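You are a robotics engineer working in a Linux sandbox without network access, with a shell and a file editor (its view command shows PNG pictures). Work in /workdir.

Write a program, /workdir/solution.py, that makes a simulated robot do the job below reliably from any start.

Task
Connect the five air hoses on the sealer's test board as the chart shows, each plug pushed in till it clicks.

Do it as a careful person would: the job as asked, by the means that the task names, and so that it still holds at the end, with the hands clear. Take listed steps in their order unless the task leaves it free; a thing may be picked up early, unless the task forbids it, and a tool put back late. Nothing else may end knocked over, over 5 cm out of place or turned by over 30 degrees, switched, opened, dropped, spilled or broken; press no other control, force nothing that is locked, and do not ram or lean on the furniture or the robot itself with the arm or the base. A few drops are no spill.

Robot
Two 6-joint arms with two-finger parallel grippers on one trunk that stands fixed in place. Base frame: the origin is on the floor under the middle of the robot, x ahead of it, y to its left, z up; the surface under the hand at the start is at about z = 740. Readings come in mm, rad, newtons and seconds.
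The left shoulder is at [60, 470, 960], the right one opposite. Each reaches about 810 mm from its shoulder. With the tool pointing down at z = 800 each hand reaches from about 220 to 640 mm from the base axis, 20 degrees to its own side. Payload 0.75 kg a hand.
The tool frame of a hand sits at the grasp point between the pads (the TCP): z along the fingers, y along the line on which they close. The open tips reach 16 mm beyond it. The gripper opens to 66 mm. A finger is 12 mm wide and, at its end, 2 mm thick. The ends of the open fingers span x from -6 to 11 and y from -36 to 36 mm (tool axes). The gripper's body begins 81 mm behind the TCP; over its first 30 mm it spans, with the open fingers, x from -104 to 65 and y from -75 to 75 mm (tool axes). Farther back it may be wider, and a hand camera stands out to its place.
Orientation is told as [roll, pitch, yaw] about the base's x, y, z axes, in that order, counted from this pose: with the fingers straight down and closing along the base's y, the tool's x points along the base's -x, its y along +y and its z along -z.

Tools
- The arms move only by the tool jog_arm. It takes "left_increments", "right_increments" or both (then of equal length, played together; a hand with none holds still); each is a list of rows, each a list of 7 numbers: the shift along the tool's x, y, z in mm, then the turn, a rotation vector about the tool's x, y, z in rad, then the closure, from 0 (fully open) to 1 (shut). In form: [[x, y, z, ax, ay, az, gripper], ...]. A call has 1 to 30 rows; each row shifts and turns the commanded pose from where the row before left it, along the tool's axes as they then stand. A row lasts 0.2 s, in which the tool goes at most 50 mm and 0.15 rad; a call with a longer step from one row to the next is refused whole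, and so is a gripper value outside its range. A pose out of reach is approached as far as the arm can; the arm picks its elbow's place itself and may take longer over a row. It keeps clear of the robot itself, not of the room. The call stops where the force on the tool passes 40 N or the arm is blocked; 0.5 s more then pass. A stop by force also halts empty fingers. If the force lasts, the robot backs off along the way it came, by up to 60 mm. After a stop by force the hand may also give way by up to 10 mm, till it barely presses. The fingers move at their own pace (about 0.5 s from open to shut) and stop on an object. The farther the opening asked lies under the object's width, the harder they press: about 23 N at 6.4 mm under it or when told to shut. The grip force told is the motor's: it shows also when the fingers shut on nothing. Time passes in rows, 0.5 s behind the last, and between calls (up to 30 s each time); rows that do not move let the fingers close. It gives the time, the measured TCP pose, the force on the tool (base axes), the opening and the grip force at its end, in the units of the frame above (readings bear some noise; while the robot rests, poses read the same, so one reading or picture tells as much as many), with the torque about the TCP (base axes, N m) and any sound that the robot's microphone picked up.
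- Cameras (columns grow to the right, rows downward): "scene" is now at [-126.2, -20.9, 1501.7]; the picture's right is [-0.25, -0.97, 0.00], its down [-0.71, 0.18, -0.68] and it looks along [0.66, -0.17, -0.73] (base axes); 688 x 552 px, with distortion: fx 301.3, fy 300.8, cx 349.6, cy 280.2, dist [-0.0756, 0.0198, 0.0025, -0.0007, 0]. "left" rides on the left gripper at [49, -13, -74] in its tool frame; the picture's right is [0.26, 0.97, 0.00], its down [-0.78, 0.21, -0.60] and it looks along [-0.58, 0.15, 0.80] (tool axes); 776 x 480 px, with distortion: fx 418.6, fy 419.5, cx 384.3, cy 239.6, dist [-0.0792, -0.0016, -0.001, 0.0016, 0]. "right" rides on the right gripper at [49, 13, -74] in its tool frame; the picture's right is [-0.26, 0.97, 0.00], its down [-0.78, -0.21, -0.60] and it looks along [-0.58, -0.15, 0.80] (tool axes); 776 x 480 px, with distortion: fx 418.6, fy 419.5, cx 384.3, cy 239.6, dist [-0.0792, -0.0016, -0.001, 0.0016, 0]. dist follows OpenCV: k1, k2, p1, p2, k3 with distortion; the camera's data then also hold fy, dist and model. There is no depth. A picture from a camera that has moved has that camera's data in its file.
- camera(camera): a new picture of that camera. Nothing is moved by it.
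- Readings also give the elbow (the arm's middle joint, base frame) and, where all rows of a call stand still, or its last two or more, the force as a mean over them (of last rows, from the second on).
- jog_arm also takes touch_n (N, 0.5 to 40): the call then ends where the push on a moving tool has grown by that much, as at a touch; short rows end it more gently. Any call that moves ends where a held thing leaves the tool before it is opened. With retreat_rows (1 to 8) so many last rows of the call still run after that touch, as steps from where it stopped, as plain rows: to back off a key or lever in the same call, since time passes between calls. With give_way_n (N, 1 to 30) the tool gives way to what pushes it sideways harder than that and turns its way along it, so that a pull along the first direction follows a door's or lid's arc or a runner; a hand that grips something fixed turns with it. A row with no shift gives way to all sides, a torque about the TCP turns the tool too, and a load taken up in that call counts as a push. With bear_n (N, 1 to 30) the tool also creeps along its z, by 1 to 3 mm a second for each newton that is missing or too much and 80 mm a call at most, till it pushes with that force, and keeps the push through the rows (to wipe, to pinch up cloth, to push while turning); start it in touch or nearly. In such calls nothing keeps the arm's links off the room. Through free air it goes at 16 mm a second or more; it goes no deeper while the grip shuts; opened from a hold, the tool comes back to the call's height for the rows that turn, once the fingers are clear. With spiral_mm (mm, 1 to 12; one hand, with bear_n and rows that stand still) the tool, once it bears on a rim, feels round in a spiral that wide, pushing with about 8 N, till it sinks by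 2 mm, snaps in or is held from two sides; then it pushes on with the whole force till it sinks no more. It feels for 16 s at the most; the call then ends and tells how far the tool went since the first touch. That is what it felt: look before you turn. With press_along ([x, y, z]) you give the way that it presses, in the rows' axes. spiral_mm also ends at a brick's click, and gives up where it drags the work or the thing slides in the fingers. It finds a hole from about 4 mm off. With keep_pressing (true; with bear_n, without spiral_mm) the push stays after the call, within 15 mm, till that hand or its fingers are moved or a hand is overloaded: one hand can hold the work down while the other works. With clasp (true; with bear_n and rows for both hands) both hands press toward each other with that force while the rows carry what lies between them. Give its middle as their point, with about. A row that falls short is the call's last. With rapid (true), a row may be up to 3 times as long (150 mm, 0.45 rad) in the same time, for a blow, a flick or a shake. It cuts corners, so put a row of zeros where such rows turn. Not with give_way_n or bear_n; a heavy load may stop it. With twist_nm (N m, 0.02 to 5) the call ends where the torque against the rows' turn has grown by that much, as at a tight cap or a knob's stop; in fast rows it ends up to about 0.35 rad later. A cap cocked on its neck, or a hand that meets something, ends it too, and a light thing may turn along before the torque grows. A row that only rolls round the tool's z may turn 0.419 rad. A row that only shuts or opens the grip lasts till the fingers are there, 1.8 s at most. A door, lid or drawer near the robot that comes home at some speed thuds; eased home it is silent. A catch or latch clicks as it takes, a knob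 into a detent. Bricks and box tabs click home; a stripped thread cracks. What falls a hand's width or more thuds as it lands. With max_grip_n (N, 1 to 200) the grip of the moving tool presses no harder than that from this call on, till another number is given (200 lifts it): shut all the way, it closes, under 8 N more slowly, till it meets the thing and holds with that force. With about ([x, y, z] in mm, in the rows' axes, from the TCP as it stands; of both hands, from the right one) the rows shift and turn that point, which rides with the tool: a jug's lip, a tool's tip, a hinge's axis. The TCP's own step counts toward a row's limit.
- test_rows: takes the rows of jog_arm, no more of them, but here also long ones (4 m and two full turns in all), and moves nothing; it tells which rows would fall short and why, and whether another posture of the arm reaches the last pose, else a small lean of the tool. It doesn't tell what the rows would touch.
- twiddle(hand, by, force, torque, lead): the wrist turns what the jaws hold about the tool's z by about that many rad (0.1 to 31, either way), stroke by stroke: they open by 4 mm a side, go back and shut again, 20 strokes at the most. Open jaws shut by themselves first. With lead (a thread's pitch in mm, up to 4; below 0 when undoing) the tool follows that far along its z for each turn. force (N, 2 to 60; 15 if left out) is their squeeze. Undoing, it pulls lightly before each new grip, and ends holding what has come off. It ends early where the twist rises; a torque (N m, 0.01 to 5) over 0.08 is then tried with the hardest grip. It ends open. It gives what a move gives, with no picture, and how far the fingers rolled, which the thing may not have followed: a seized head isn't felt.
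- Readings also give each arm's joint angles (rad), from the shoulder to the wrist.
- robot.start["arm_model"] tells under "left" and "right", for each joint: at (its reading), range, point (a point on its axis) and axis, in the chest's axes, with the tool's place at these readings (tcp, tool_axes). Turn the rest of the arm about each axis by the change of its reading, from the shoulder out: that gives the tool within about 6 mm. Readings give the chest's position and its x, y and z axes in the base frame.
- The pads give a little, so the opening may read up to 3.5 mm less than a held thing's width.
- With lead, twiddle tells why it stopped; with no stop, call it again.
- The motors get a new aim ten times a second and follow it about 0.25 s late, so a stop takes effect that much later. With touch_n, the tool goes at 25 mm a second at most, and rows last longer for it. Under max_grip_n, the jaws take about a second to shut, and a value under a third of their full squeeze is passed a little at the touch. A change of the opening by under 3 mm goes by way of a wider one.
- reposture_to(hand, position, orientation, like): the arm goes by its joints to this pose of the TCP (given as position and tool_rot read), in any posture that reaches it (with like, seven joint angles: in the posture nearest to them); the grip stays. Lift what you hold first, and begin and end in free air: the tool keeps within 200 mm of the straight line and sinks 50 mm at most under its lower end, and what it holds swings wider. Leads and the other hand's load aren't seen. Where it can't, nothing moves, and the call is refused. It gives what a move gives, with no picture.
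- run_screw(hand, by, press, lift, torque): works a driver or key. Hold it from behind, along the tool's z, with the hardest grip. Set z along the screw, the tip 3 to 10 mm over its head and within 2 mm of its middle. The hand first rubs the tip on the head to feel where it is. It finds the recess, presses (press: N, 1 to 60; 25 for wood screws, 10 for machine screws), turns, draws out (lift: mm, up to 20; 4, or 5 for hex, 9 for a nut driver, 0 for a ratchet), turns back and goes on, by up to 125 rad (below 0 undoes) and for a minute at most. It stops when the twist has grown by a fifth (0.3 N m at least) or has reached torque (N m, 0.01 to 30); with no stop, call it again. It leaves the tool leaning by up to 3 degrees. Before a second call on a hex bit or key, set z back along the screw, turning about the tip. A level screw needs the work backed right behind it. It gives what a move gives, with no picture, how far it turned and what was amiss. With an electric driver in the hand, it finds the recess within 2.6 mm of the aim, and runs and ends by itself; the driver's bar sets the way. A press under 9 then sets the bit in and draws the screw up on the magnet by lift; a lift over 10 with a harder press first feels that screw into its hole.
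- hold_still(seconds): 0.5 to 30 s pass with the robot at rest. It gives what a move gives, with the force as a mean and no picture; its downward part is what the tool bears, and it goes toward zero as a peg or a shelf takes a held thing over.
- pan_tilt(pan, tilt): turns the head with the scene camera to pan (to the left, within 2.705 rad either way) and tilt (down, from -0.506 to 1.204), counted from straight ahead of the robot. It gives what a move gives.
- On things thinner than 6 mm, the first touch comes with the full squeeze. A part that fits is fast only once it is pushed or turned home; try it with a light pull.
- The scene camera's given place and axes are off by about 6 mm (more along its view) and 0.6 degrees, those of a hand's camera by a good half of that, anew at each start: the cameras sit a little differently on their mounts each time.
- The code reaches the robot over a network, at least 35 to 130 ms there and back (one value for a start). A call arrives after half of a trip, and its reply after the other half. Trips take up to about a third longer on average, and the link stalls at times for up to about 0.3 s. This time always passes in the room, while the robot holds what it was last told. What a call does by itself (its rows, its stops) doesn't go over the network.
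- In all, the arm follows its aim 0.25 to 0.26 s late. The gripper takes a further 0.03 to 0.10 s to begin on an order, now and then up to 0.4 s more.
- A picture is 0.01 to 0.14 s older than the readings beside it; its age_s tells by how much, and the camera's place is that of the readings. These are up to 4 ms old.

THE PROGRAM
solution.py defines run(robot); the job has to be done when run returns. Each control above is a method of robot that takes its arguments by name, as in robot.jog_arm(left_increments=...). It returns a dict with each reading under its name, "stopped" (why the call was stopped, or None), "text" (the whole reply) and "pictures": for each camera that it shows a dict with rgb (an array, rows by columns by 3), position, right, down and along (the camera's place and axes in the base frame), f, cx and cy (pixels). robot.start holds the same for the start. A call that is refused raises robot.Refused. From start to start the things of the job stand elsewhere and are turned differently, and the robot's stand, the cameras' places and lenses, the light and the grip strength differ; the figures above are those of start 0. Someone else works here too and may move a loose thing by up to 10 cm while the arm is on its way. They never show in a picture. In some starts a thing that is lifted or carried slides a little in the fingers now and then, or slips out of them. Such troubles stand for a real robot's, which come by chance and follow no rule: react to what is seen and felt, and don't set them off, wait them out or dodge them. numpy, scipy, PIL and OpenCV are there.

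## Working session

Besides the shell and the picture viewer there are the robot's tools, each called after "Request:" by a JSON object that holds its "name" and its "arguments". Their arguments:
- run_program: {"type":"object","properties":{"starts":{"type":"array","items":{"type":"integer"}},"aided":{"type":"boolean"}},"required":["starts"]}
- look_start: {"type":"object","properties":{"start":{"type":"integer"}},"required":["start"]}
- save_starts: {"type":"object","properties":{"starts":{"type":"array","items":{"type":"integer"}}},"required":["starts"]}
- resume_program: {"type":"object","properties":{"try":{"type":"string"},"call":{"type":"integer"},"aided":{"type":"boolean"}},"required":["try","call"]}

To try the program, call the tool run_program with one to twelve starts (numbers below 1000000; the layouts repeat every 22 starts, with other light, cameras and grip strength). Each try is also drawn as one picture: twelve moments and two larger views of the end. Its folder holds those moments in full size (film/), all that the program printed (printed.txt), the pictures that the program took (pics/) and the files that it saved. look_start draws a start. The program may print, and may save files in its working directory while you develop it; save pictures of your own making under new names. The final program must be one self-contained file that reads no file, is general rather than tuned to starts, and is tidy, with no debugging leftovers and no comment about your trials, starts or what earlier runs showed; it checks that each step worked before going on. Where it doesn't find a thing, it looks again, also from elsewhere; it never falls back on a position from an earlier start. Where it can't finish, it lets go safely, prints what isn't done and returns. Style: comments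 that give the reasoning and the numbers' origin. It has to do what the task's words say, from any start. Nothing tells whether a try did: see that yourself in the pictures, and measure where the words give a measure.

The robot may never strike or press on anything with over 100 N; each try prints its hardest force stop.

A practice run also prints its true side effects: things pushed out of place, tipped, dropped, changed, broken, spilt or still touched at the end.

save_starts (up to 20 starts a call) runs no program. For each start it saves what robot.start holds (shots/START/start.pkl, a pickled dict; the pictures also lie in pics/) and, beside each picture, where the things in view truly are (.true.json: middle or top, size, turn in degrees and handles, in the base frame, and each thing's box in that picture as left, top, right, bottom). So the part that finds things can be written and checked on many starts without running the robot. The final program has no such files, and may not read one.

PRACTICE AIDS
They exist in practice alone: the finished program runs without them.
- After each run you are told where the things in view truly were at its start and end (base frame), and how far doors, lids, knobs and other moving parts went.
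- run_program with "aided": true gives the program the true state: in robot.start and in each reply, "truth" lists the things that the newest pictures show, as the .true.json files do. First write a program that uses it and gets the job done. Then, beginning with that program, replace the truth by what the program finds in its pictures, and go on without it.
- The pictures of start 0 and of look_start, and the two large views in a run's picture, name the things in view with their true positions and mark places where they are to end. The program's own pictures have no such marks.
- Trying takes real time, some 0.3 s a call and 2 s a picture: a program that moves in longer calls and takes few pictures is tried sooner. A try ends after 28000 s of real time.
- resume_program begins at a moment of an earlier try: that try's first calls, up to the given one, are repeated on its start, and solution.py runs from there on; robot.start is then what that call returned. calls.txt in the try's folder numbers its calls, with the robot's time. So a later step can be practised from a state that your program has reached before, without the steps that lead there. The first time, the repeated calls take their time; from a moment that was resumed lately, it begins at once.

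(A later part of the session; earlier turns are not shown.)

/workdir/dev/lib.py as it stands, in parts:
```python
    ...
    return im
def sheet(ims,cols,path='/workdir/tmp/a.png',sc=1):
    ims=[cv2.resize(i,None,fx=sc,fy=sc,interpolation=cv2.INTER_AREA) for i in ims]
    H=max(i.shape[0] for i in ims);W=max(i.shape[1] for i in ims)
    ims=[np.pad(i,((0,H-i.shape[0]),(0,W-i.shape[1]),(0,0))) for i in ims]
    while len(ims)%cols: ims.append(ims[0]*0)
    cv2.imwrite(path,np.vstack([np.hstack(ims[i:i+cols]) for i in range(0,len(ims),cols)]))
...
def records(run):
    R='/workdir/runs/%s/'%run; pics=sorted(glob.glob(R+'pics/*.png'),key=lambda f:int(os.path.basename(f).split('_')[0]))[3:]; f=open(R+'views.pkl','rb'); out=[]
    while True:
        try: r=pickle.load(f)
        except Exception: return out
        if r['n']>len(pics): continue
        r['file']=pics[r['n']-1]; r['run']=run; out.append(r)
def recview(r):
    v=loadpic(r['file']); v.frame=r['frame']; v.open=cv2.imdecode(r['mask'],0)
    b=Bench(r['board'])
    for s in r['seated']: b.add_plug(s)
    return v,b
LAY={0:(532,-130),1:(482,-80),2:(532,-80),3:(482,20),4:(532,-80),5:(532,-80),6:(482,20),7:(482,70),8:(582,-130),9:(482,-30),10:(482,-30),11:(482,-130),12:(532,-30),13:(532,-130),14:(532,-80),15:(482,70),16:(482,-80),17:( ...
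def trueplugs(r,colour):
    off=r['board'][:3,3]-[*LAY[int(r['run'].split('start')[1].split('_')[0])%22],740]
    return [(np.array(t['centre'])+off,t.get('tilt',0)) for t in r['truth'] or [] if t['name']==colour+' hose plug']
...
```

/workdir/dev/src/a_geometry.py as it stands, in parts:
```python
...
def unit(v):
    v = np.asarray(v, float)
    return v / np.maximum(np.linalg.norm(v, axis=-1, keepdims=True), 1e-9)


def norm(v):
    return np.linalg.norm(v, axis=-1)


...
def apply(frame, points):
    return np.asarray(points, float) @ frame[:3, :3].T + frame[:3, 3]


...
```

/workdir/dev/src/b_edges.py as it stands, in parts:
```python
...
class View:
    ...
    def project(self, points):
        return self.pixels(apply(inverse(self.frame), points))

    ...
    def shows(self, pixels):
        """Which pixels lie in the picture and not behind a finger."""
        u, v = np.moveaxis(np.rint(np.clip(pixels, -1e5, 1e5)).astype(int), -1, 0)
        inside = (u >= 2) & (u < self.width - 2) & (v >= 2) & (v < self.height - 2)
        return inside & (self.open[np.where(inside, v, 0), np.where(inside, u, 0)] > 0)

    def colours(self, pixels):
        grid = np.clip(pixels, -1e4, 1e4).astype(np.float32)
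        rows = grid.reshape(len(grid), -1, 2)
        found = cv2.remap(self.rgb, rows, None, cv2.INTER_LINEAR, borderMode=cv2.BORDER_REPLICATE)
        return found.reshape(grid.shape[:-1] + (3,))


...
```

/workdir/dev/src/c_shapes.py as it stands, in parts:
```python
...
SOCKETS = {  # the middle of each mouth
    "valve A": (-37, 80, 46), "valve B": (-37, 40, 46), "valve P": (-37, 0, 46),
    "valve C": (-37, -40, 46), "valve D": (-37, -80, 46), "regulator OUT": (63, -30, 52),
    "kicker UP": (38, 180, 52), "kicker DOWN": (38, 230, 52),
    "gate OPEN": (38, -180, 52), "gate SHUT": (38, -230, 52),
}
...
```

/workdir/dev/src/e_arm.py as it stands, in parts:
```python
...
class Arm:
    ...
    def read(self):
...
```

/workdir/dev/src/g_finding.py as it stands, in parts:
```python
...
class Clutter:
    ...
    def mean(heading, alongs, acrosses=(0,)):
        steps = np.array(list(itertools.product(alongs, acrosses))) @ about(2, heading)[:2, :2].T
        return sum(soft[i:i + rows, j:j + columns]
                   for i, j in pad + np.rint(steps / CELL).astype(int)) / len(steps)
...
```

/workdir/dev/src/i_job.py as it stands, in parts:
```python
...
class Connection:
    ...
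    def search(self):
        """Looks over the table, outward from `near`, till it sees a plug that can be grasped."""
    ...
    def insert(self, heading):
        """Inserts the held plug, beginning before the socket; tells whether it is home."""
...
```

Request:
{"name": "run_program", "arguments": {"starts": [220000,330002,440004,550006,660008,770010,880012,990014,110016,22018,44020,66001], "aided": true}}

```text
start 220000: the program ran to its end; ended at 865 s after 602 calls; force stops 0; side effects: none; picture: runs/019_start220000/film.png
truly, at the start (base frame, mm): black air hose middle [381.0, -165.0, 744.0]; black hose plug middle [376.0, -17.0, 747.0], turned 117.0 degrees; black hose plug middle [386.0, -313.0, 747.0], turned 102.0 degrees; blue air hose middle [338.0, 79.0, 743.0]; blue hose plug middle [357.0, 256.0, 747.0], turned 94.0 degrees; blue hose plug middle [319.0, -98.0, 747.0], turned 117.0 degrees; red air hose middle [295.0, -382.0, 743.0]; red hose plug middle [283.0, -204.0, 747.0], turned 112.0 degrees; red hose plug middle [307.0, -560.0, 747.0], turned 114.0 degrees; yellow air hose middle [288.0, 145.0, 743.0]; yellow hose plug middle [316.0, 321.0, 747.0], turned 105.0 degrees; yellow hose plug middle [260.0, -31.0, 747.0], turned 92.0 degrees; green air hose middle [354.0, -409.0, 743.0]; green hose plug middle [339.0, -232.0, 747.0], turned 109.0 degrees; green hose plug middle [368.0, -587.0, 747.0], turned 112.0 degrees; air line chart middle [760.0, -200.0, 873.0], turned -91.0 degrees
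truly, at the end (base frame, mm): black air hose middle [558.0, -120.0, 868.0]; black hose plug middle [595.0, -160.0, 803.0], turned 112.0 degrees; black hose plug middle [495.0, -130.0, 797.0], turned 180.0 degrees; blue air hose middle [563.0, -11.0, 881.0]; blue hose plug middle [570.0, 50.0, 803.0], turned 17.0 degrees; blue hose plug middle [495.0, -50.0, 797.0], turned 172.0 degrees; red air hose middle [522.0, -13.0, 834.0]; red hose plug middle [495.0, -90.0, 797.0], turned 1.0 degrees; red hose plug middle [570.0, 100.0, 803.0], turned -131.0 degrees; yellow air hose middle [539.0, -269.0, 881.0]; yellow hose plug middle [570.0, -360.0, 803.0], turned 102.0 degrees; yellow hose plug middle [495.0, -170.0, 797.0], turned 54.0 degrees; green air hose middle [552.0, -253.0, 836.0]; green hose plug middle [495.0, -211.0, 797.0], turned -92.0 degrees; green hose plug middle [570.0, -310.0, 803.0], turned -83.0 degrees
IN P; IN OUT; IN A; IN UP; DROP M D; M D; IN D; DROP M OPEN; M OPEN; IN OPEN; IN B; lay DOWN; IN DOWN; DROP M C; M C; re C; IN C; DROP M SHUT; M SHUT; IN SHUT; All five hoses are connected.
sim 865 real 1352 cpu 71 pics 136

start 330002: the program ran to its end; ended at 936 s after 609 calls; force stops 0; side effects: none; picture: runs/019_start330002/film.png
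truly, at the start (base frame, mm): black air hose middle [381.0, -53.0, 744.0]; black hose plug middle [389.0, 95.0, 747.0], turned 112.0 degrees; black hose plug middle [372.0, -201.0, 747.0], turned 97.0 degrees; blue air hose middle [328.0, 119.0, 743.0]; blue hose plug middle [338.0, 297.0, 747.0], turned 96.0 degrees; blue hose plug middle [318.0, -58.0, 747.0], turned 120.0 degrees; red air hose middle [289.0, -312.0, 743.0]; red hose plug middle [298.0, -134.0, 747.0], turned 105.0 degrees; red hose plug middle [281.0, -490.0, 747.0], turned 107.0 degrees; yellow air hose middle [386.0, 165.0, 743.0]; yellow hose plug middle [412.0, 341.0, 747.0], turned 105.0 degrees; yellow hose plug middle [359.0, -11.0, 747.0], turned 93.0 degrees; green air hose middle [347.0, -285.0, 743.0]; green hose plug middle [350.0, -107.0, 747.0], turned 103.0 degrees; green hose plug middle [344.0, -463.0, 747.0], turned 106.0 degrees
truly, at the end (base frame, mm): black air hose middle [543.0, -95.0, 837.0]; black hose plug middle [495.0, -80.0, 797.0], turned 36.0 degrees; black hose plug middle [595.0, -110.0, 803.0], turned 43.0 degrees; blue air hose middle [566.0, 45.0, 878.0]; blue hose plug middle [570.0, 100.0, 803.0], turned 39.0 degrees; blue hose plug middle [495.0, 0.0, 797.0], turned 177.0 degrees; red air hose middle [520.0, 34.0, 838.0]; red hose plug middle [570.0, 150.0, 803.0], turned 59.0 degrees; red hose plug middle [495.0, -40.0, 797.0], turned -180.0 degrees; yellow air hose middle [557.0, -210.0, 872.0]; yellow hose plug middle [570.0, -310.0, 803.0], turned 3.0 degrees; yellow hose plug middle [495.0, -120.0, 797.0], turned 179.0 degrees; green air hose middle [566.0, -200.0, 877.0]; green hose plug middle [495.0, -160.0, 797.0], turned 0.0 degrees;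 green hose plug middle [570.0, -260.0, 803.0], turned -175.0 degrees
DROP M P; M P; re P; DROP M P; M P; DROP M P; M P; DROP M P; M P; DROP M P; M P; IN P; re OUT; IN OUT; IN A; IN UP; IN D; IN OPEN; IN B; lay DOWN; IN DOWN; re C; IN C; IN SHUT; All five hoses are connected.
sim 936 real 1434 cpu 111 pics 155

start 440004: the program ran to its end; ended at 899 s after 562 calls; force stops 0; side effects: none; picture: runs/019_start440004/film.png
truly, at the start (base frame, mm): black air hose middle [391.0, -67.0, 744.0]; black hose plug middle [408.0, 80.0, 747.0], turned 108.0 degrees; black hose plug middle [373.0, -213.0, 747.0], turned 93.0 degrees; blue air hose middle [379.0, 178.0, 743.0]; blue hose plug middle [379.0, 356.0, 747.0], turned 100.0 degrees; blue hose plug middle [379.0, 0.0, 747.0], turned 123.0 degrees; red air hose middle [268.0, -297.0, 743.0]; red hose plug middle [257.0, -120.0, 747.0], turned 111.0 degrees; red hose plug middle [278.0, -475.0, 747.0], turned 113.0 degrees; yellow air hose middle [315.0, 117.0, 743.0]; yellow hose plug middle [294.0, 294.0, 747.0], turned 121.0 degrees; yellow hose plug middle [336.0, -59.0, 747.0], turned 108.0 degrees; green air hose middle [324.0, -204.0, 743.0]; green hose plug middle [301.0, -28.0, 747.0], turned 112.0 degrees; green hose plug middle [348.0, -381.0, 747.0], turned 114.0 degrees
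truly, at the end (base frame, mm): black air hose middle [564.0, -100.0, 819.0]; black hose plug middle [595.0, -110.0, 803.0], turned -30.0 degrees; black hose plug middle [495.0, -80.0, 797.0], turned 179.0 degrees; blue air hose middle [561.0, 42.0, 883.0]; blue hose plug middle [570.0, 100.0, 803.0], turned -56.0 degrees; blue hose plug middle [495.0, 0.0, 797.0], turned -178.0 degrees; red air hose middle [522.0, 36.0, 836.0]; red hose plug middle [571.0, 150.0, 803.0], turned 69.0 degrees; red hose plug middle [495.0, -40.0, 797.0], turned 179.0 degrees; yellow air hose middle [554.0, -209.0, 874.0]; yellow hose plug middle [570.0, -310.0, 803.0], turned 14.0 degrees; yellow hose plug middle [495.0, -120.0, 797.0], turned -176.0 degrees; green air hose middle [563.0, -203.0, 880.0]; green hose plug middle [495.0, -160.0, 797.0], turned -1.0 degrees; green hose plug middle [570.0, -260.0, 803.0], turned -178.0 degrees
DROP M P; M P; DROP M P; M P; IN P; re OUT; DROP M OUT; M OUT; IN OUT; IN A; DROP M UP; M UP; IN UP; IN D; re OPEN; IN OPEN; IN B; lay DOWN; DROP M DOWN; M DOWN; IN DOWN; IN C; IN SHUT; All five hoses are connected.
sim 899 real 1368 cpu 81 pics 134

start 550006: the program ran to its end; ended at 734 s after 496 calls; force stops 0; side effects: none; picture: runs/019_start550006/film.png
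truly, at the start (base frame, mm): black air hose middle [337.0, 51.0, 744.0]; black hose plug middle [335.0, 199.0, 747.0], turned 116.0 degrees; black hose plug middle [339.0, -97.0, 747.0], turned 101.0 degrees; blue air hose middle [302.0, 266.0, 743.0]; blue hose plug middle [300.0, 444.0, 747.0], turned 100.0 degrees; blue hose plug middle [304.0, 88.0, 747.0], turned 124.0 degrees; red air hose middle [225.0, -235.0, 743.0]; red hose plug middle [218.0, -57.0, 747.0], turned 110.0 degrees; red hose plug middle [232.0, -413.0, 747.0], turned 112.0 degrees; yellow air hose middle [240.0, 268.0, 743.0]; yellow hose plug middle [233.0, 445.0, 747.0], turned 116.0 degrees; yellow hose plug middle [246.0, 90.0, 747.0], turned 104.0 degrees; green air hose middle [307.0, -222.0, 743.0]; green hose plug middle [266.0, -49.0, 747.0], turned 117.0 degrees; green hose plug middle [348.0, -396.0, 747.0], turned 120.0 degrees
truly, at the end (base frame, mm): black air hose middle [516.0, 17.0, 828.0]; black hose plug middle [545.0, -10.0, 803.0], turned 78.0 degrees; black hose plug middle [445.0, 20.0, 797.0], turned 177.0 degrees; blue air hose middle [514.0, 141.0, 880.0]; blue hose plug middle [520.0, 200.0, 803.0], turned -40.0 degrees; blue hose plug middle [445.0, 100.0, 797.0], turned -178.0 degrees; red air hose middle [473.0, 142.0, 826.0]; red hose plug middle [445.0, 60.0, 797.0], turned -48.0 degrees; red hose plug middle [520.0, 250.0, 803.0], turned 86.0 degrees; yellow air hose middle [504.0, -110.0, 874.0]; yellow hose plug middle [520.0, -210.0, 803.0], turned 17.0 degrees; yellow hose plug middle [445.0, -20.0, 797.0], turned 179.0 degrees; green air hose middle [514.0, -105.0, 881.0]; green hose plug middle [445.0, -60.0, 797.0], turned -1.0 degrees;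 green hose plug middle [520.0, -160.0, 803.0], turned -125.0 degrees
IN P; re OUT; IN OUT; IN A; IN UP; IN D; DROP M OPEN; M OPEN; IN OPEN; re B; DROP M B; M B; DROP M B; M B; IN B; IN DOWN; re C; IN C; IN SHUT; All five hoses are connected.
sim 733 real 1156 cpu 66 pics 121

start 660008: the program ran to its end; ended at 763 s after 486 calls; force stops 0; side effects: none; picture: runs/019_start660008/film.png
truly, at the start (base frame, mm): black air hose middle [483.0, -72.0, 749.0]; black hose plug middle [562.0, 51.0, 755.0], turned 142.0 degrees; black hose plug middle [431.0, -210.0, 747.0], turned -17.0 degrees; blue air hose middle [414.0, 70.0, 743.0]; blue hose plug middle [429.0, 247.0, 747.0], turned 102.0 degrees; blue hose plug middle [401.0, -107.0, 747.0], turned 119.0 degrees; red air hose middle [315.0, -352.0, 743.0]; red hose plug middle [314.0, -174.0, 747.0], turned 108.0 degrees; red hose plug middle [317.0, -530.0, 747.0], turned 110.0 degrees; yellow air hose middle [352.0, 146.0, 743.0]; yellow hose plug middle [358.0, 324.0, 747.0], turned 112.0 degrees; yellow hose plug middle [347.0, -32.0, 747.0], turned 100.0 degrees; green air hose middle [405.0, -355.0, 743.0]; green hose plug middle [367.0, -181.0, 747.0], turned 117.0 degrees; green hose plug middle [444.0, -529.0, 747.0], turned 119.0 degrees
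truly, at the end (base frame, mm): black air hose middle [603.0, -132.0, 875.0]; black hose plug middle [645.0, -160.0, 803.0], turned 36.0 degrees; black hose plug middle [545.0, -130.0, 797.0], turned -124.0 degrees; blue air hose middle [614.0, -9.0, 880.0]; blue hose plug middle [620.0, 50.0, 803.0], turned 23.0 degrees; blue hose plug middle [545.0, -50.0, 797.0], turned 171.0 degrees; red air hose middle [570.0, -10.0, 832.0]; red hose plug middle [620.0, 100.0, 803.0], turned -31.0 degrees; red hose plug middle [545.0, -90.0, 797.0], turned -130.0 degrees; yellow air hose middle [607.0, -260.0, 872.0]; yellow hose plug middle [620.0, -360.0, 803.0], turned 9.0 degrees; yellow hose plug middle [545.0, -170.0, 797.0], turned 179.0 degrees; green air hose middle [616.0, -246.0, 877.0]; green hose plug middle [545.0, -210.0, 797.0], turned -1.0 degrees; green hose plug middle [620.0, -310.0, 803.0], turned -179.0 degrees
IN P; IN OUT; IN A; IN UP; IN D; re OPEN; IN OPEN; DROP M B; M B; IN B; lay DOWN; re DOWN; IN DOWN; IN C; DROP M SHUT; M SHUT; IN SHUT; All five hoses are connected.
sim 762 real 1157 cpu 57 pics 113

start 770010: the program ran to its end; ended at 883 s after 573 calls; force stops 0; side effects: none; picture: runs/019_start770010/film.png
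truly, at the start (base frame, mm): black air hose middle [344.0, -85.0, 744.0]; black hose plug middle [348.0, 63.0, 747.0], turned 113.0 degrees; black hose plug middle [339.0, -233.0, 747.0], turned 98.0 degrees; blue air hose middle [299.0, 263.0, 745.0]; blue hose plug middle [292.0, 441.0, 747.0], turned 3.0 degrees; blue hose plug middle [295.0, 85.0, 747.0], turned 178.0 degrees; red air hose middle [233.0, -279.0, 743.0]; red hose plug middle [219.0, -102.0, 747.0], turned 113.0 degrees; red hose plug middle [249.0, -456.0, 747.0], turned 115.0 degrees; yellow air hose middle [290.0, 244.0, 743.0]; yellow hose plug middle [339.0, 415.0, 747.0], turned 117.0 degrees; yellow hose plug middle [239.0, 74.0, 747.0], turned 99.0 degrees; green air hose middle [305.0, -227.0, 743.0]; green hose plug middle [284.0, -50.0, 747.0], turned 111.0 degrees; green hose plug middle [326.0, -403.0, 747.0], turned 114.0 degrees; air line chart middle [751.0, -27.0, 873.0], turned -94.0 degrees
truly, at the end (base frame, mm): black air hose middle [526.0, -46.0, 848.0]; black hose plug middle [545.0, -60.0, 803.0], turned -67.0 degrees; black hose plug middle [445.0, -30.0, 797.0], turned 177.0 degrees; blue air hose middle [518.0, 94.0, 877.0]; blue hose plug middle [520.0, 150.0, 803.0], turned 11.0 degrees; blue hose plug middle [445.0, 50.0, 797.0], turned 144.0 degrees; red air hose middle [507.0, 96.0, 871.0]; red hose plug middle [445.0, 10.0, 797.0], turned 37.0 degrees; red hose plug middle [520.0, 200.0, 803.0], turned 122.0 degrees; yellow air hose middle [507.0, -157.0, 871.0]; yellow hose plug middle [520.0, -260.0, 803.0], turned 29.0 degrees; yellow hose plug middle [445.0, -70.0, 797.0], turned 171.0 degrees; green air hose middle [516.0, -151.0, 877.0]; green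 hose plug middle [445.0, -110.0, 797.0], turned -1.0 degrees; green hose plug middle [520.0, -210.0, 803.0], turned -148.0 degrees
DROP M P; M P; DROP M P; M P; re P; DROP M P; M P; DROP M P; M P; DROP M P; M P; IN P; IN OUT; IN A; IN UP; IN D; IN OPEN; re B; IN B; IN DOWN; re C; IN C; IN SHUT; All five hoses are connected.
sim 883 real 1394 cpu 97 pics 144

start 880012: the program ran to its end; ended at 999 s after 602 calls; force stops 0; side effects: air blue hose a on the floor; air blue hose b on the floor; picture: runs/019_start880012/film.png
truly, at the start (base frame, mm): black air hose middle [369.0, 0.0, 744.0]; black hose plug middle [365.0, 148.0, 747.0], turned 114.0 degrees; black hose plug middle [373.0, -148.0, 747.0], turned 101.0 degrees; blue air hose middle [358.0, 210.0, 743.0]; blue hose plug middle [365.0, 388.0, 747.0], turned 98.0 degrees; blue hose plug middle [350.0, 33.0, 747.0], turned 119.0 degrees; red air hose middle [267.0, -260.0, 743.0]; red hose plug middle [272.0, -82.0, 747.0], turned 106.0 degrees; red hose plug middle [263.0, -438.0, 747.0], turned 108.0 degrees; yellow air hose middle [265.0, 212.0, 743.0]; yellow hose plug middle [266.0, 390.0, 747.0], turned 114.0 degrees; yellow hose plug middle [265.0, 34.0, 747.0], turned 101.0 degrees; green air hose middle [360.0, -207.0, 743.0]; green hose plug middle [357.0, -29.0, 747.0], turned 105.0 degrees; green hose plug middle [363.0, -385.0, 747.0], turned 108.0 degrees
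truly, at the end (base frame, mm): black air hose middle [555.0, -27.0, 872.0]; black hose plug middle [595.0, -60.0, 803.0], turned 112.0 degrees; black hose plug middle [495.0, -30.0, 797.0], turned 178.0 degrees; red air hose middle [526.0, 84.0, 839.0]; red hose plug middle [570.0, 200.0, 803.0], turned 55.0 degrees; red hose plug middle [495.0, 10.0, 797.0], turned 177.0 degrees; yellow air hose middle [559.0, -160.0, 869.0]; yellow hose plug middle [570.0, -260.0, 803.0], turned 19.0 degrees; yellow hose plug middle [495.0, -70.0, 797.0], turned 180.0 degrees; green air hose middle [571.0, -137.0, 862.0]; green hose plug middle [570.0, -210.0, 803.0], turned 19.0 degrees; green hose plug middle [495.0, -110.0, 797.0], turned -109.0 degrees
IN P; IN OUT; DROP M A; M A; M A; blue hose: no plug found that can be grasped
DROP M D; M D; IN D; DROP M OPEN; M OPEN; IN OPEN; IN B; lay DOWN; DROP M DOWN; M DOWN; IN DOWN; re C; IN C; IN SHUT; blue hose: no plug found that can be grasped
Not done: blue hose to valve A, blue hose to kicker UP
sim 999 real 1401 cpu 104 pics 167

start 990014: the program ran to its end; ended at 831 s after 545 calls; force stops 0; side effects: none; picture: runs/019_start990014/film.png
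truly, at the start (base frame, mm): black air hose middle [397.0, -66.0, 744.0]; black hose plug middle [386.0, 82.0, 747.0], turned 119.0 degrees; black hose plug middle [408.0, -214.0, 747.0], turned 104.0 degrees; blue air hose middle [327.0, 170.0, 743.0]; blue hose plug middle [321.0, 348.0, 747.0], turned 102.0 degrees; blue hose plug middle [333.0, -7.0, 747.0], turned 125.0 degrees; red air hose middle [275.0, -353.0, 743.0]; red hose plug middle [282.0, -176.0, 747.0], turned 106.0 degrees; red hose plug middle [269.0, -531.0, 747.0], turned 108.0 degrees; yellow air hose middle [292.0, 156.0, 743.0]; yellow hose plug middle [282.0, 334.0, 747.0], turned 117.0 degrees; yellow hose plug middle [302.0, -22.0, 747.0], turned 105.0 degrees; green air hose middle [350.0, -304.0, 743.0]; green hose plug middle [342.0, -126.0, 747.0], turned 107.0 degrees; green hose plug middle [358.0, -482.0, 747.0], turned 109.0 degrees
truly, at the end (base frame, mm): black air hose middle [554.0, -72.0, 870.0]; black hose plug middle [595.0, -110.0, 803.0], turned 131.0 degrees; black hose plug middle [495.0, -80.0, 797.0], turned 178.0 degrees; blue air hose middle [563.0, 42.0, 882.0]; blue hose plug middle [570.0, 100.0, 803.0], turned -5.0 degrees; blue hose plug middle [495.0, 0.0, 797.0], turned -179.0 degrees; red air hose middle [525.0, 42.0, 832.0]; red hose plug middle [495.0, -40.0, 797.0], turned 50.0 degrees; red hose plug middle [570.0, 150.0, 803.0], turned -127.0 degrees; yellow air hose middle [561.0, -207.0, 866.0]; yellow hose plug middle [570.0, -310.0, 803.0], turned -1.0 degrees; yellow hose plug middle [495.0, -120.0, 797.0], turned -153.0 degrees; green air hose middle [571.0, -191.0, 869.0]; green hose plug middle [495.0, -160.0, 797.0], turned 2.0 degrees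; green hose plug middle [570.0, -260.0, 803.0], turned -117.0 degrees
IN P; IN OUT; IN A; DROP M UP; M UP; IN UP; IN D; DROP M OPEN; M OPEN; re OPEN; DROP M OPEN; M OPEN; IN OPEN; DROP M B; M B; IN B; lay DOWN; IN DOWN; DROP M C; M C; IN C; IN SHUT; All five hoses are connected.
sim 831 real 1330 cpu 77 pics 133

start 110016: the program ran to its end; ended at 884 s after 564 calls; force stops 0; side effects: air blue hose a on the floor; air blue hose b on the floor; picture: runs/019_start110016/film.png
truly, at the start (base frame, mm): black air hose middle [351.0, -142.0, 744.0]; black hose plug middle [346.0, 6.0, 747.0], turned 119.0 degrees; black hose plug middle [356.0, -290.0, 747.0], turned 87.0 degrees; blue air hose middle [332.0, 119.0, 743.0]; blue hose plug middle [348.0, 296.0, 747.0], turned 94.0 degrees; blue hose plug middle [315.0, -58.0, 747.0], turned 118.0 degrees; red air hose middle [262.0, -383.0, 743.0]; red hose plug middle [341.0, -226.0, 747.0], turned 36.0 degrees; red hose plug middle [234.0, -553.0, 747.0], turned 141.0 degrees; yellow air hose middle [259.0, 203.0, 743.0]; yellow hose plug middle [287.0, 379.0, 747.0], turned 105.0 degrees; yellow hose plug middle [231.0, 27.0, 747.0], turned 92.0 degrees; green air hose middle [293.0, -297.0, 745.0]; green hose plug middle [256.0, -123.0, 747.0], turned 143.0 degrees; green hose plug middle [326.0, -472.0, 747.0], turned 81.0 degrees
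truly, at the end (base frame, mm): black air hose middle [524.0, -100.0, 840.0]; black hose plug middle [445.0, -80.0, 797.0], turned -44.0 degrees; black hose plug middle [545.0, -110.0, 803.0], turned 86.0 degrees; blue air hose middle [355.0, 607.0, 6.0]; blue hose plug middle [278.0, 723.0, 7.0], turned -123.0 degrees; red air hose middle [477.0, 36.0, 831.0]; red hose plug middle [445.0, -40.0, 797.0], turned -9.0 degrees; red hose plug middle [520.0, 150.0, 803.0], turned -145.0 degrees; yellow air hose middle [508.0, -209.0, 871.0]; yellow hose plug middle [520.0, -310.0, 803.0], turned 20.0 degrees; yellow hose plug middle [445.0, -120.0, 797.0], turned 161.0 degrees; green air hose middle [517.0, -201.0, 877.0]; green hose plug middle [445.0, -160.0, 797.0], turned -46.0 degrees; green hose plug middle [520.0, -260.0, 804.0], turned -99.0 degrees
DROP M P; M P; IN P; DROP M OUT; M OUT; IN OUT; DROP M A; M A; DROP M A; M A; blue hose: no plug found that can be grasped
IN D; IN OPEN; IN B; lay DOWN; DROP M DOWN; re DOWN; IN DOWN; re C; IN C; IN SHUT; blue hose: no plug found that can be grasped
Not done: blue hose to valve A, blue hose to kicker UP
sim 884 real 1408 cpu 101 pics 155

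start 22018: the program ran to its end; ended at 835 s after 571 calls; force stops 0; side effects: none; picture: runs/019_start22018/film.png
truly, at the start (base frame, mm): black air hose middle [348.0, -55.0, 744.0]; black hose plug middle [357.0, 93.0, 747.0], turned 111.0 degrees; black hose plug middle [339.0, -202.0, 747.0], turned 96.0 degrees; blue air hose middle [304.0, 219.0, 743.0]; blue hose plug middle [300.0, 397.0, 747.0], turned 101.0 degrees; blue hose plug middle [307.0, 41.0, 747.0], turned 124.0 degrees; red air hose middle [303.0, -284.0, 744.0]; red hose plug middle [248.0, -115.0, 747.0], turned 13.0 degrees; red hose plug middle [351.0, -454.0, 747.0], turned -173.0 degrees; yellow hose plug middle [222.0, -8.0, 747.0], turned 103.0 degrees; green air hose middle [301.0, -280.0, 744.0]; green hose plug middle [291.0, -103.0, 747.0], turned 12.0 degrees; green hose plug middle [309.0, -457.0, 747.0], turned -169.0 degrees; air line chart middle [723.0, -52.0, 873.0], turned -85.0 degrees
truly, at the end (base frame, mm): black air hose middle [505.0, -43.0, 877.0]; black hose plug middle [445.0, -30.0, 797.0], turned -84.0 degrees; black hose plug middle [545.0, -60.0, 803.0], turned -107.0 degrees; blue air hose middle [515.0, 92.0, 879.0]; blue hose plug middle [520.0, 150.0, 803.0], turned -28.0 degrees; blue hose plug middle [445.0, 50.0, 797.0], turned -177.0 degrees; red air hose middle [472.0, 85.0, 844.0]; red hose plug middle [520.0, 200.0, 803.0], turned -125.0 degrees; red hose plug middle [445.0, 10.0, 797.0], turned 1.0 degrees; yellow air hose middle [510.0, -159.0, 868.0]; yellow hose plug middle [520.0, -260.0, 803.0], turned 35.0 degrees; yellow hose plug middle [445.0, -70.0, 797.0], turned 162.0 degrees; green air hose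 middle [529.0, -144.0, 852.0]; green hose plug middle [520.0, -210.0, 803.0], turned 40.0 degrees; green hose plug middle [445.0, -110.0, 797.0], turned 140.0 degrees
DROP M P; M P; IN P; IN OUT; IN A; IN UP; DROP M D; M D; DROP M D; M D; DROP M D; M D; IN D; IN OPEN; DROP M B; M B; IN B; lay DOWN; IN DOWN; re C; IN C; IN SHUT; All five hoses are connected.
sim 835 real 1359 cpu 92 pics 146

start 44020: the program ran to its end; ended at 861 s after 570 calls; force stops 0; side effects: none; picture: runs/019_start44020/film.png
truly, at the start (base frame, mm): black air hose middle [452.0, -95.0, 744.0]; black hose plug middle [447.0, 53.0, 747.0], turned 117.0 degrees; black hose plug middle [459.0, -243.0, 747.0], turned 106.0 degrees; blue air hose middle [437.0, 111.0, 743.0]; blue hose plug middle [503.0, 274.0, 747.0], turned 43.0 degrees; blue hose plug middle [399.0, -62.0, 747.0], turned 101.0 degrees; red air hose middle [346.0, -362.0, 743.0]; red hose plug middle [347.0, -184.0, 747.0], turned 108.0 degrees; red hose plug middle [345.0, -540.0, 747.0], turned 110.0 degrees; yellow air hose middle [328.0, 55.0, 743.0]; yellow hose plug middle [318.0, 233.0, 747.0], turned 117.0 degrees; yellow hose plug middle [338.0, -123.0, 747.0], turned 105.0 degrees; green air hose middle [446.0, -365.0, 743.0]; green hose plug middle [400.0, -193.0, 747.0], turned 125.0 degrees; green hose plug middle [503.0, -532.0, 747.0], turned 140.0 degrees
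truly, at the end (base frame, mm): black air hose middle [588.0, -113.0, 823.0]; black hose plug middle [645.0, -160.0, 803.0], turned 78.0 degrees; black hose plug middle [545.0, -129.0, 797.0], turned 64.0 degrees; blue air hose middle [618.0, -12.0, 875.0]; blue hose plug middle [620.0, 50.0, 803.0], turned -23.0 degrees; blue hose plug middle [545.0, -50.0, 797.0], turned 157.0 degrees; red air hose middle [570.0, -13.0, 835.0]; red hose plug middle [545.0, -90.0, 797.0], turned 1.0 degrees; red hose plug middle [620.0, 100.0, 803.0], turned -138.0 degrees; yellow air hose middle [576.0, -254.0, 824.0]; yellow hose plug middle [620.0, -360.0, 803.0], turned 55.0 degrees; yellow hose plug middle [545.0, -170.0, 797.0], turned 178.0 degrees; green air hose middle [618.0, -243.0, 873.0]; green hose plug middle [620.0, -310.0, 803.0], turned 68.0 degrees; green hose plug middle [545.0, -210.0, 797.0], turned 178.0 degrees
DROP M P; M P; DROP M P; M P; DROP M P; M P; DROP M P; M P; DROP M P; M P; IN P; IN OUT; IN A; IN UP; IN D; IN OPEN; IN B; lay DOWN; re DOWN; IN DOWN; IN C; IN SHUT; All five hoses are connected.
sim 860 real 1395 cpu 94 pics 143

start 66001: the program ran to its end; ended at 1042 s after 635 calls; force stops 0; side effects: none; picture: runs/019_start66001/film.png
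truly, at the start (base frame, mm): black air hose middle [340.0, -129.0, 744.0]; black hose plug middle [333.0, 19.0, 747.0], turned 118.0 degrees; black hose plug middle [347.0, -277.0, 747.0], turned 103.0 degrees; blue air hose middle [308.0, 158.0, 743.0]; blue hose plug middle [323.0, 336.0, 747.0], turned 95.0 degrees; blue hose plug middle [292.0, -19.0, 747.0], turned 118.0 degrees; red air hose middle [306.0, -397.0, 743.0]; red hose plug middle [303.0, -219.0, 747.0], turned 109.0 degrees; red hose plug middle [310.0, -575.0, 747.0], turned 111.0 degrees; yellow air hose middle [253.0, 160.0, 743.0]; yellow hose plug middle [275.0, 337.0, 747.0], turned 107.0 degrees; yellow hose plug middle [230.0, -16.0, 747.0], turned 94.0 degrees; green air hose middle [235.0, -295.0, 743.0]; green hose plug middle [257.0, -119.0, 747.0], turned 97.0 degrees; air line chart middle [740.0, -137.0, 873.0], turned -94.0 degrees
truly, at the end (base frame, mm): black air hose middle [519.0, -85.0, 866.0]; black hose plug middle [545.0, -110.0, 803.0], turned 32.0 degrees; black hose plug middle [445.0, -80.0, 797.0], turned 157.0 degrees; blue air hose middle [512.0, 43.0, 881.0]; blue hose plug middle [520.0, 100.0, 803.0], turned -15.0 degrees; blue hose plug middle [445.0, 0.0, 797.0], turned 175.0 degrees; red air hose middle [472.0, 36.0, 835.0]; red hose plug middle [520.0, 150.0, 803.0], turned 52.0 degrees; red hose plug middle [445.0, -40.0, 797.0], turned 177.0 degrees; yellow air hose middle [508.0, -208.0, 870.0]; yellow hose plug middle [520.0, -310.0, 803.0], turned 39.0 degrees; yellow hose plug middle [445.0, -120.0, 797.0], turned 160.0 degrees; green air hose middle [518.0, -204.0, 876.0]; green hose plug middle [445.0, -160.0, 797.0], turned 13.0 degrees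; green hose plug middle [520.0, -260.0, 803.0], turned -177.0 degrees
DROP M P; M P; DROP M P; M P; re P; DROP M P; M P; M P; lay P; DROP M P; M P; DROP M P; M P; re P; IN P; IN OUT; IN A; IN UP; IN D; IN OPEN; IN B; lay DOWN; IN DOWN; re C; IN C; IN SHUT; All five hoses are connected.
sim 1041 real 1534 cpu 112 pics 158
```

```bash
cd /workdir; cat > dev/drops.py <<'EOF'
import sys,glob,re
sys.path.insert(0,'/workdir/dev')
from lib import *
N=0
for d in sorted(glob.glob('/workdir/runs/%s_start*'%sys.argv[1])):
    run=d.split('/')[-1]; rs=records(run); b=np.array([*LAY[int(run.split('start')[1])%22],740])
    L=open(d+'/log.txt').read().split('\n'); n=0
    for l in L:
        m=re.search(r' d(\d\d\d)',l)
        if m: n=int(m[1])
        if l.startswith('=='): c=l.split()[1]; s=l.split()[3]; first=l.split()[2]=='valve'
        if l.startswith(' pick'): ph='up'; p0=np.array(re.search(r'\[(.*?)\]',l)[1].split(),float)-b
        if l.startswith(' top'): ph='dn'
        if l.startswith(('re ','lay')): ph='set'
        if l.startswith('   pressed'): ph='up'
        if l.startswith('DROP'):
            N+=1
            if not first: continue
            p=np.array(l[6:-1].split(),float)-b; got=[]
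            for r in rs:
                if r['n']>n:
                    if r['name'].startswith('held'): break
                    for x,_ in trueplugs(r,c):
                        if all(norm(x-b-g)>20 for g in got): got.append(x-b)
            print(run[-6:],s,ph,*p0[:2].astype(int),'at',*p.astype(int),'->',*[g[:2].astype(int) for g in got[:2]])
print(N)
EOF
python dev/drops.py 019;  grep -H "MISHAP\|note" runs/019_*/log.txt | grep -v "dropped\|not in the fingers\|thud" | cut -c10-170
```

```text
110016 P dn -138 97 at -108 11 102 -> [-109   40] [-174 -172]
110016 A dn -169 34 at -168 149 182 -> [-203  347] [-166   94]
110016 A up -165 95 at -250 271 332 -> [-206  815] [-207  651]
220000 D dn -204 -103 at -168 -127 156 -> [-182  -86] [ -85 -399]
220000 C up -284 98 at -266 -220 335 -> [-320 -236] [ -29 -136]
t22018 P dn -119 121 at -144 -31 146 -> [-127   33] [-170 -202]
t22018 D dn -185 -73 at -95 -82 104 -> [-89 -26] [-159 -321]
t22018 D up -89 -25 at -183 -145 203 -> [-188  -32] [-158 -335]
t22018 D dn -162 -333 at -96 -80 101 -> [-156 -275] [-108  -58]
t22018 B up -163 -427 at -205 -282 185 -> [-253  -47] [-237 -383]
330002 P up -164 -112 at -212 -115 235 -> [-111 -150] [-235 -117]
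330002 P up -111 -152 at -189 -122 158 -> [-110 -101] [-237 -117]
330002 P up -237 -118 at -221 -123 251 -> [-118 -150] [-269 -102]
330002 P up -118 -152 at -176 -144 158 -> [ -28 -186] [-290 -100]
330002 P up -289 -103 at -249 -121 171 -> [-205 -113] [-336 -105]
440004 P up -136 160 at -190 -8 162 -> [-188   78] [-169 -204]
440004 P dn -169 -202 at -103 0 102 -> [-137 -172] [-133   -2]
t44020 P up -124 -116 at -190 -123 196 -> [-110  -26] [-230 -162]
t44020 P up -230 -165 at -219 -153 174 -> [-106  -26] [-277 -194]
t44020 P up -274 -196 at -237 -161 184 -> [-192 -116] [-334  -94]
t44020 P dn -192 -118 at -71 -2 101 -> [-35  59] [-168 -117]
t44020 P dn -167 -118 at -143 -23 129 -> [-128 -164] [-116   24]
550006 B set -267 -78 at -216 36 48 -> [-216   48] [-254 -305]
550006 B up -216 47 at -242 171 256 -> [-290  317] [-162   31]
660008 B up -274 -42 at -262 -119 279 -> [-196   83] [-234 -266]
t66001 P up -151 99 at -183 -14 139 -> [-220   38] [-123 -239]
t66001 P up -121 -239 at -183 -165 184 -> [-109  -64] [-241 -235]
t66001 P set -108 -67 at -141 -73 51 -> [-107  -43] [-241 -236]
t66001 P dn -199 1 at -72 4 107 -> [-132 -155] [-13  33]
t66001 P up -131 -156 at -216 -127 265 -> [-333 -164] [-210 -150]
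770010 P dn -129 99 at -145 -24 146 -> [-140   18] [-162 -199]
770010 P up -139 18 at -173 -55 151 -> [-186  -40] [-159 -211]
770010 P up -188 -40 at -182 -114 159 -> [-176 -122] [-158 -213]
770010 P dn -158 -213 at -65 4 101 -> [-115 -119] [-82  38]
770010 P up -115 -119 at -178 -122 199 -> [-260  -28] [-119 -113]
880012 A up -175 60 at -231 221 276 -> [-352  216] [-306  565]
880012 D up -170 -5 at -226 -195 257 -> [-241 -119] [-157 -464]
990014 B dn -261 -456 at -70 34 99 -> [-186 -181] [-54  72]
990014 C up -230 53 at -243 -109 209 -> [-193  117] [-188 -231]
53
start110016/log.txt:MISHAP no plug found that can be grasped
start110016/log.txt:MISHAP no plug found that can be grasped
start440004/log.txt:   note 472.0 ["left hand out of reach, approached as far as the arm can: row 12 (row 12: the arm can't take that pose from this posture; sho
start66001/log.txt:MISHAP another hose has come along
start880012/log.txt:MISHAP the plug does not lie where it was seen
start880012/log.txt:MISHAP no plug found that can be grasped
start880012/log.txt:MISHAP no plug found that can be grasped
start990014/log.txt:   note 701.2 ["left hand out of reach, approached as far as the arm can: row 24 (row 24: the arm can't take that pose from this posture; sho
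```

```bash
cd /workdir; sed -n 28,41p dev/lib.py; cat > /tmp/t.py <<'EOF'
import sys,glob,re
sys.path.insert(0,'/workdir/dev')
from lib import *
rows=[]
for s in range(44,66):
    run='%s_start%d'%('016' if s<56 else '017',s); rs=[r for r in records(run) if r['name']=='board'][:14]; vs=[recview(r) for r in rs]; row=[]
    for name,m in SOCKETS.items():
        h=11 if 'valve' in name else 22
        g=np.stack(np.meshgrid(np.arange(10,-10,-0.6),np.arange(h,-h,-0.6),0,indexing='ij'),-1)[:,:,0]+np.subtract(m,[25,0,8])
        P=apply(rs[0]['board'],g); c=P.mean((0,1))
        v=max(vs,key=lambda v:v.shows(v.project(P)).mean()*1000+300*unit(v.frame[:3,3]-c)[2]-norm(v.frame[:3,3]-c))
        row.append(np.clip(v.colours(v.project(P)),0,255).astype(np.uint8))
    rows.append(np.hstack(row))
im=np.hstack([np.vstack(rows[:11]),np.zeros((len(rows[0])*11,20,3),np.uint8),np.vstack(rows[11:])]); cv2.imwrite('/workdir/tmp/a.png',im[...,::-1])
EOF
python /tmp/t.py
```

```text
def loadpic(f):
    p=json.load(open(f[:-4]+'.json')); p['rgb']=cv2.imread(f)[...,::-1]; return View(p)
def records(run):
    R='/workdir/runs/%s/'%run; pics=sorted(glob.glob(R+'pics/*.png'),key=lambda f:int(os.path.basename(f).split('_')[0]))[3:]; f=open(R+'views.pkl','rb'); out=[]
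    while True:
        try: r=pickle.load(f)
        except Exception: return out
        if r['n']>len(pics): continue
        r['file']=pics[r['n']-1]; r['run']=run; out.append(r)
def recview(r):
    v=loadpic(r['file']); v.frame=r['frame']; v.open=cv2.imdecode(r['mask'],0)
    b=Bench(r['board'])
    for s in r['seated']: b.add_plug(s)
    return v,bTraceback (most recent call last):
  File "/tmp/t.py", line 11, in <module>
    v=max(vs,key=lambda v:v.shows(v.project(P)).mean()*1000+300*unit(v.frame[:3,3]-c)[2]-norm(v.frame[:3,3]-c))
  File "/tmp/t.py", line 11, in <lambda>
    v=max(vs,key=lambda v:v.shows(v.project(P)).mean()*1000+300*unit(v.frame[:3,3]-c)[2]-norm(v.frame[:3,3]-c))
                          ^^^^^^^
AttributeError: 'tuple' object has no attribute 'shows'
```

View /workdir/tmp/a.png

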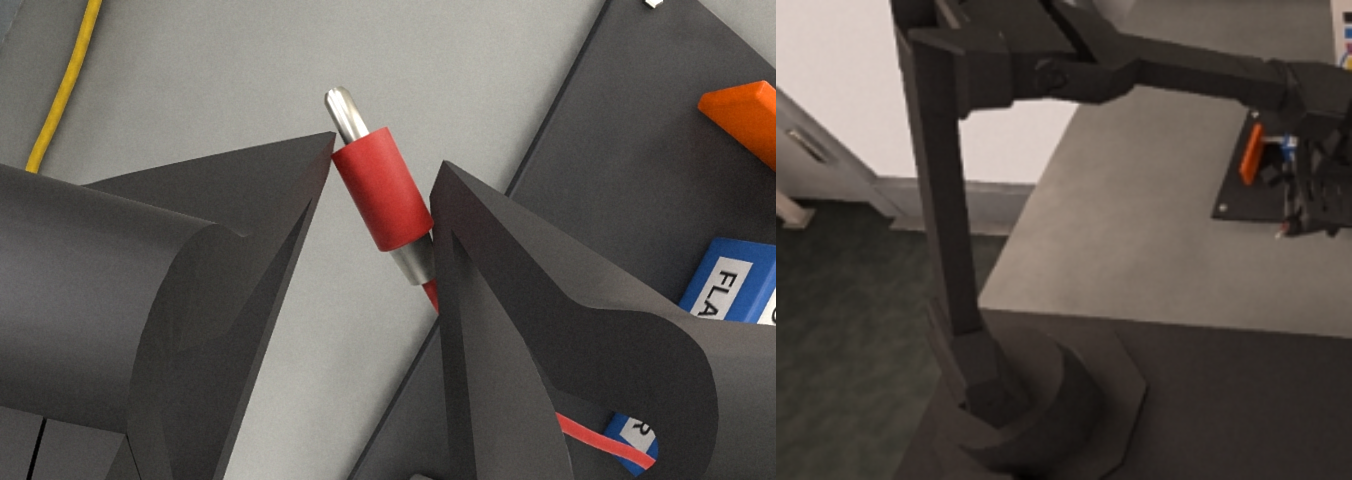

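```bash
cd /workdir; sed -i 's/vs=\[recview(r) for/vs=[recview(r)[0] for/' /tmp/t.py; python /tmp/t.py
```

```text
(no output)
```

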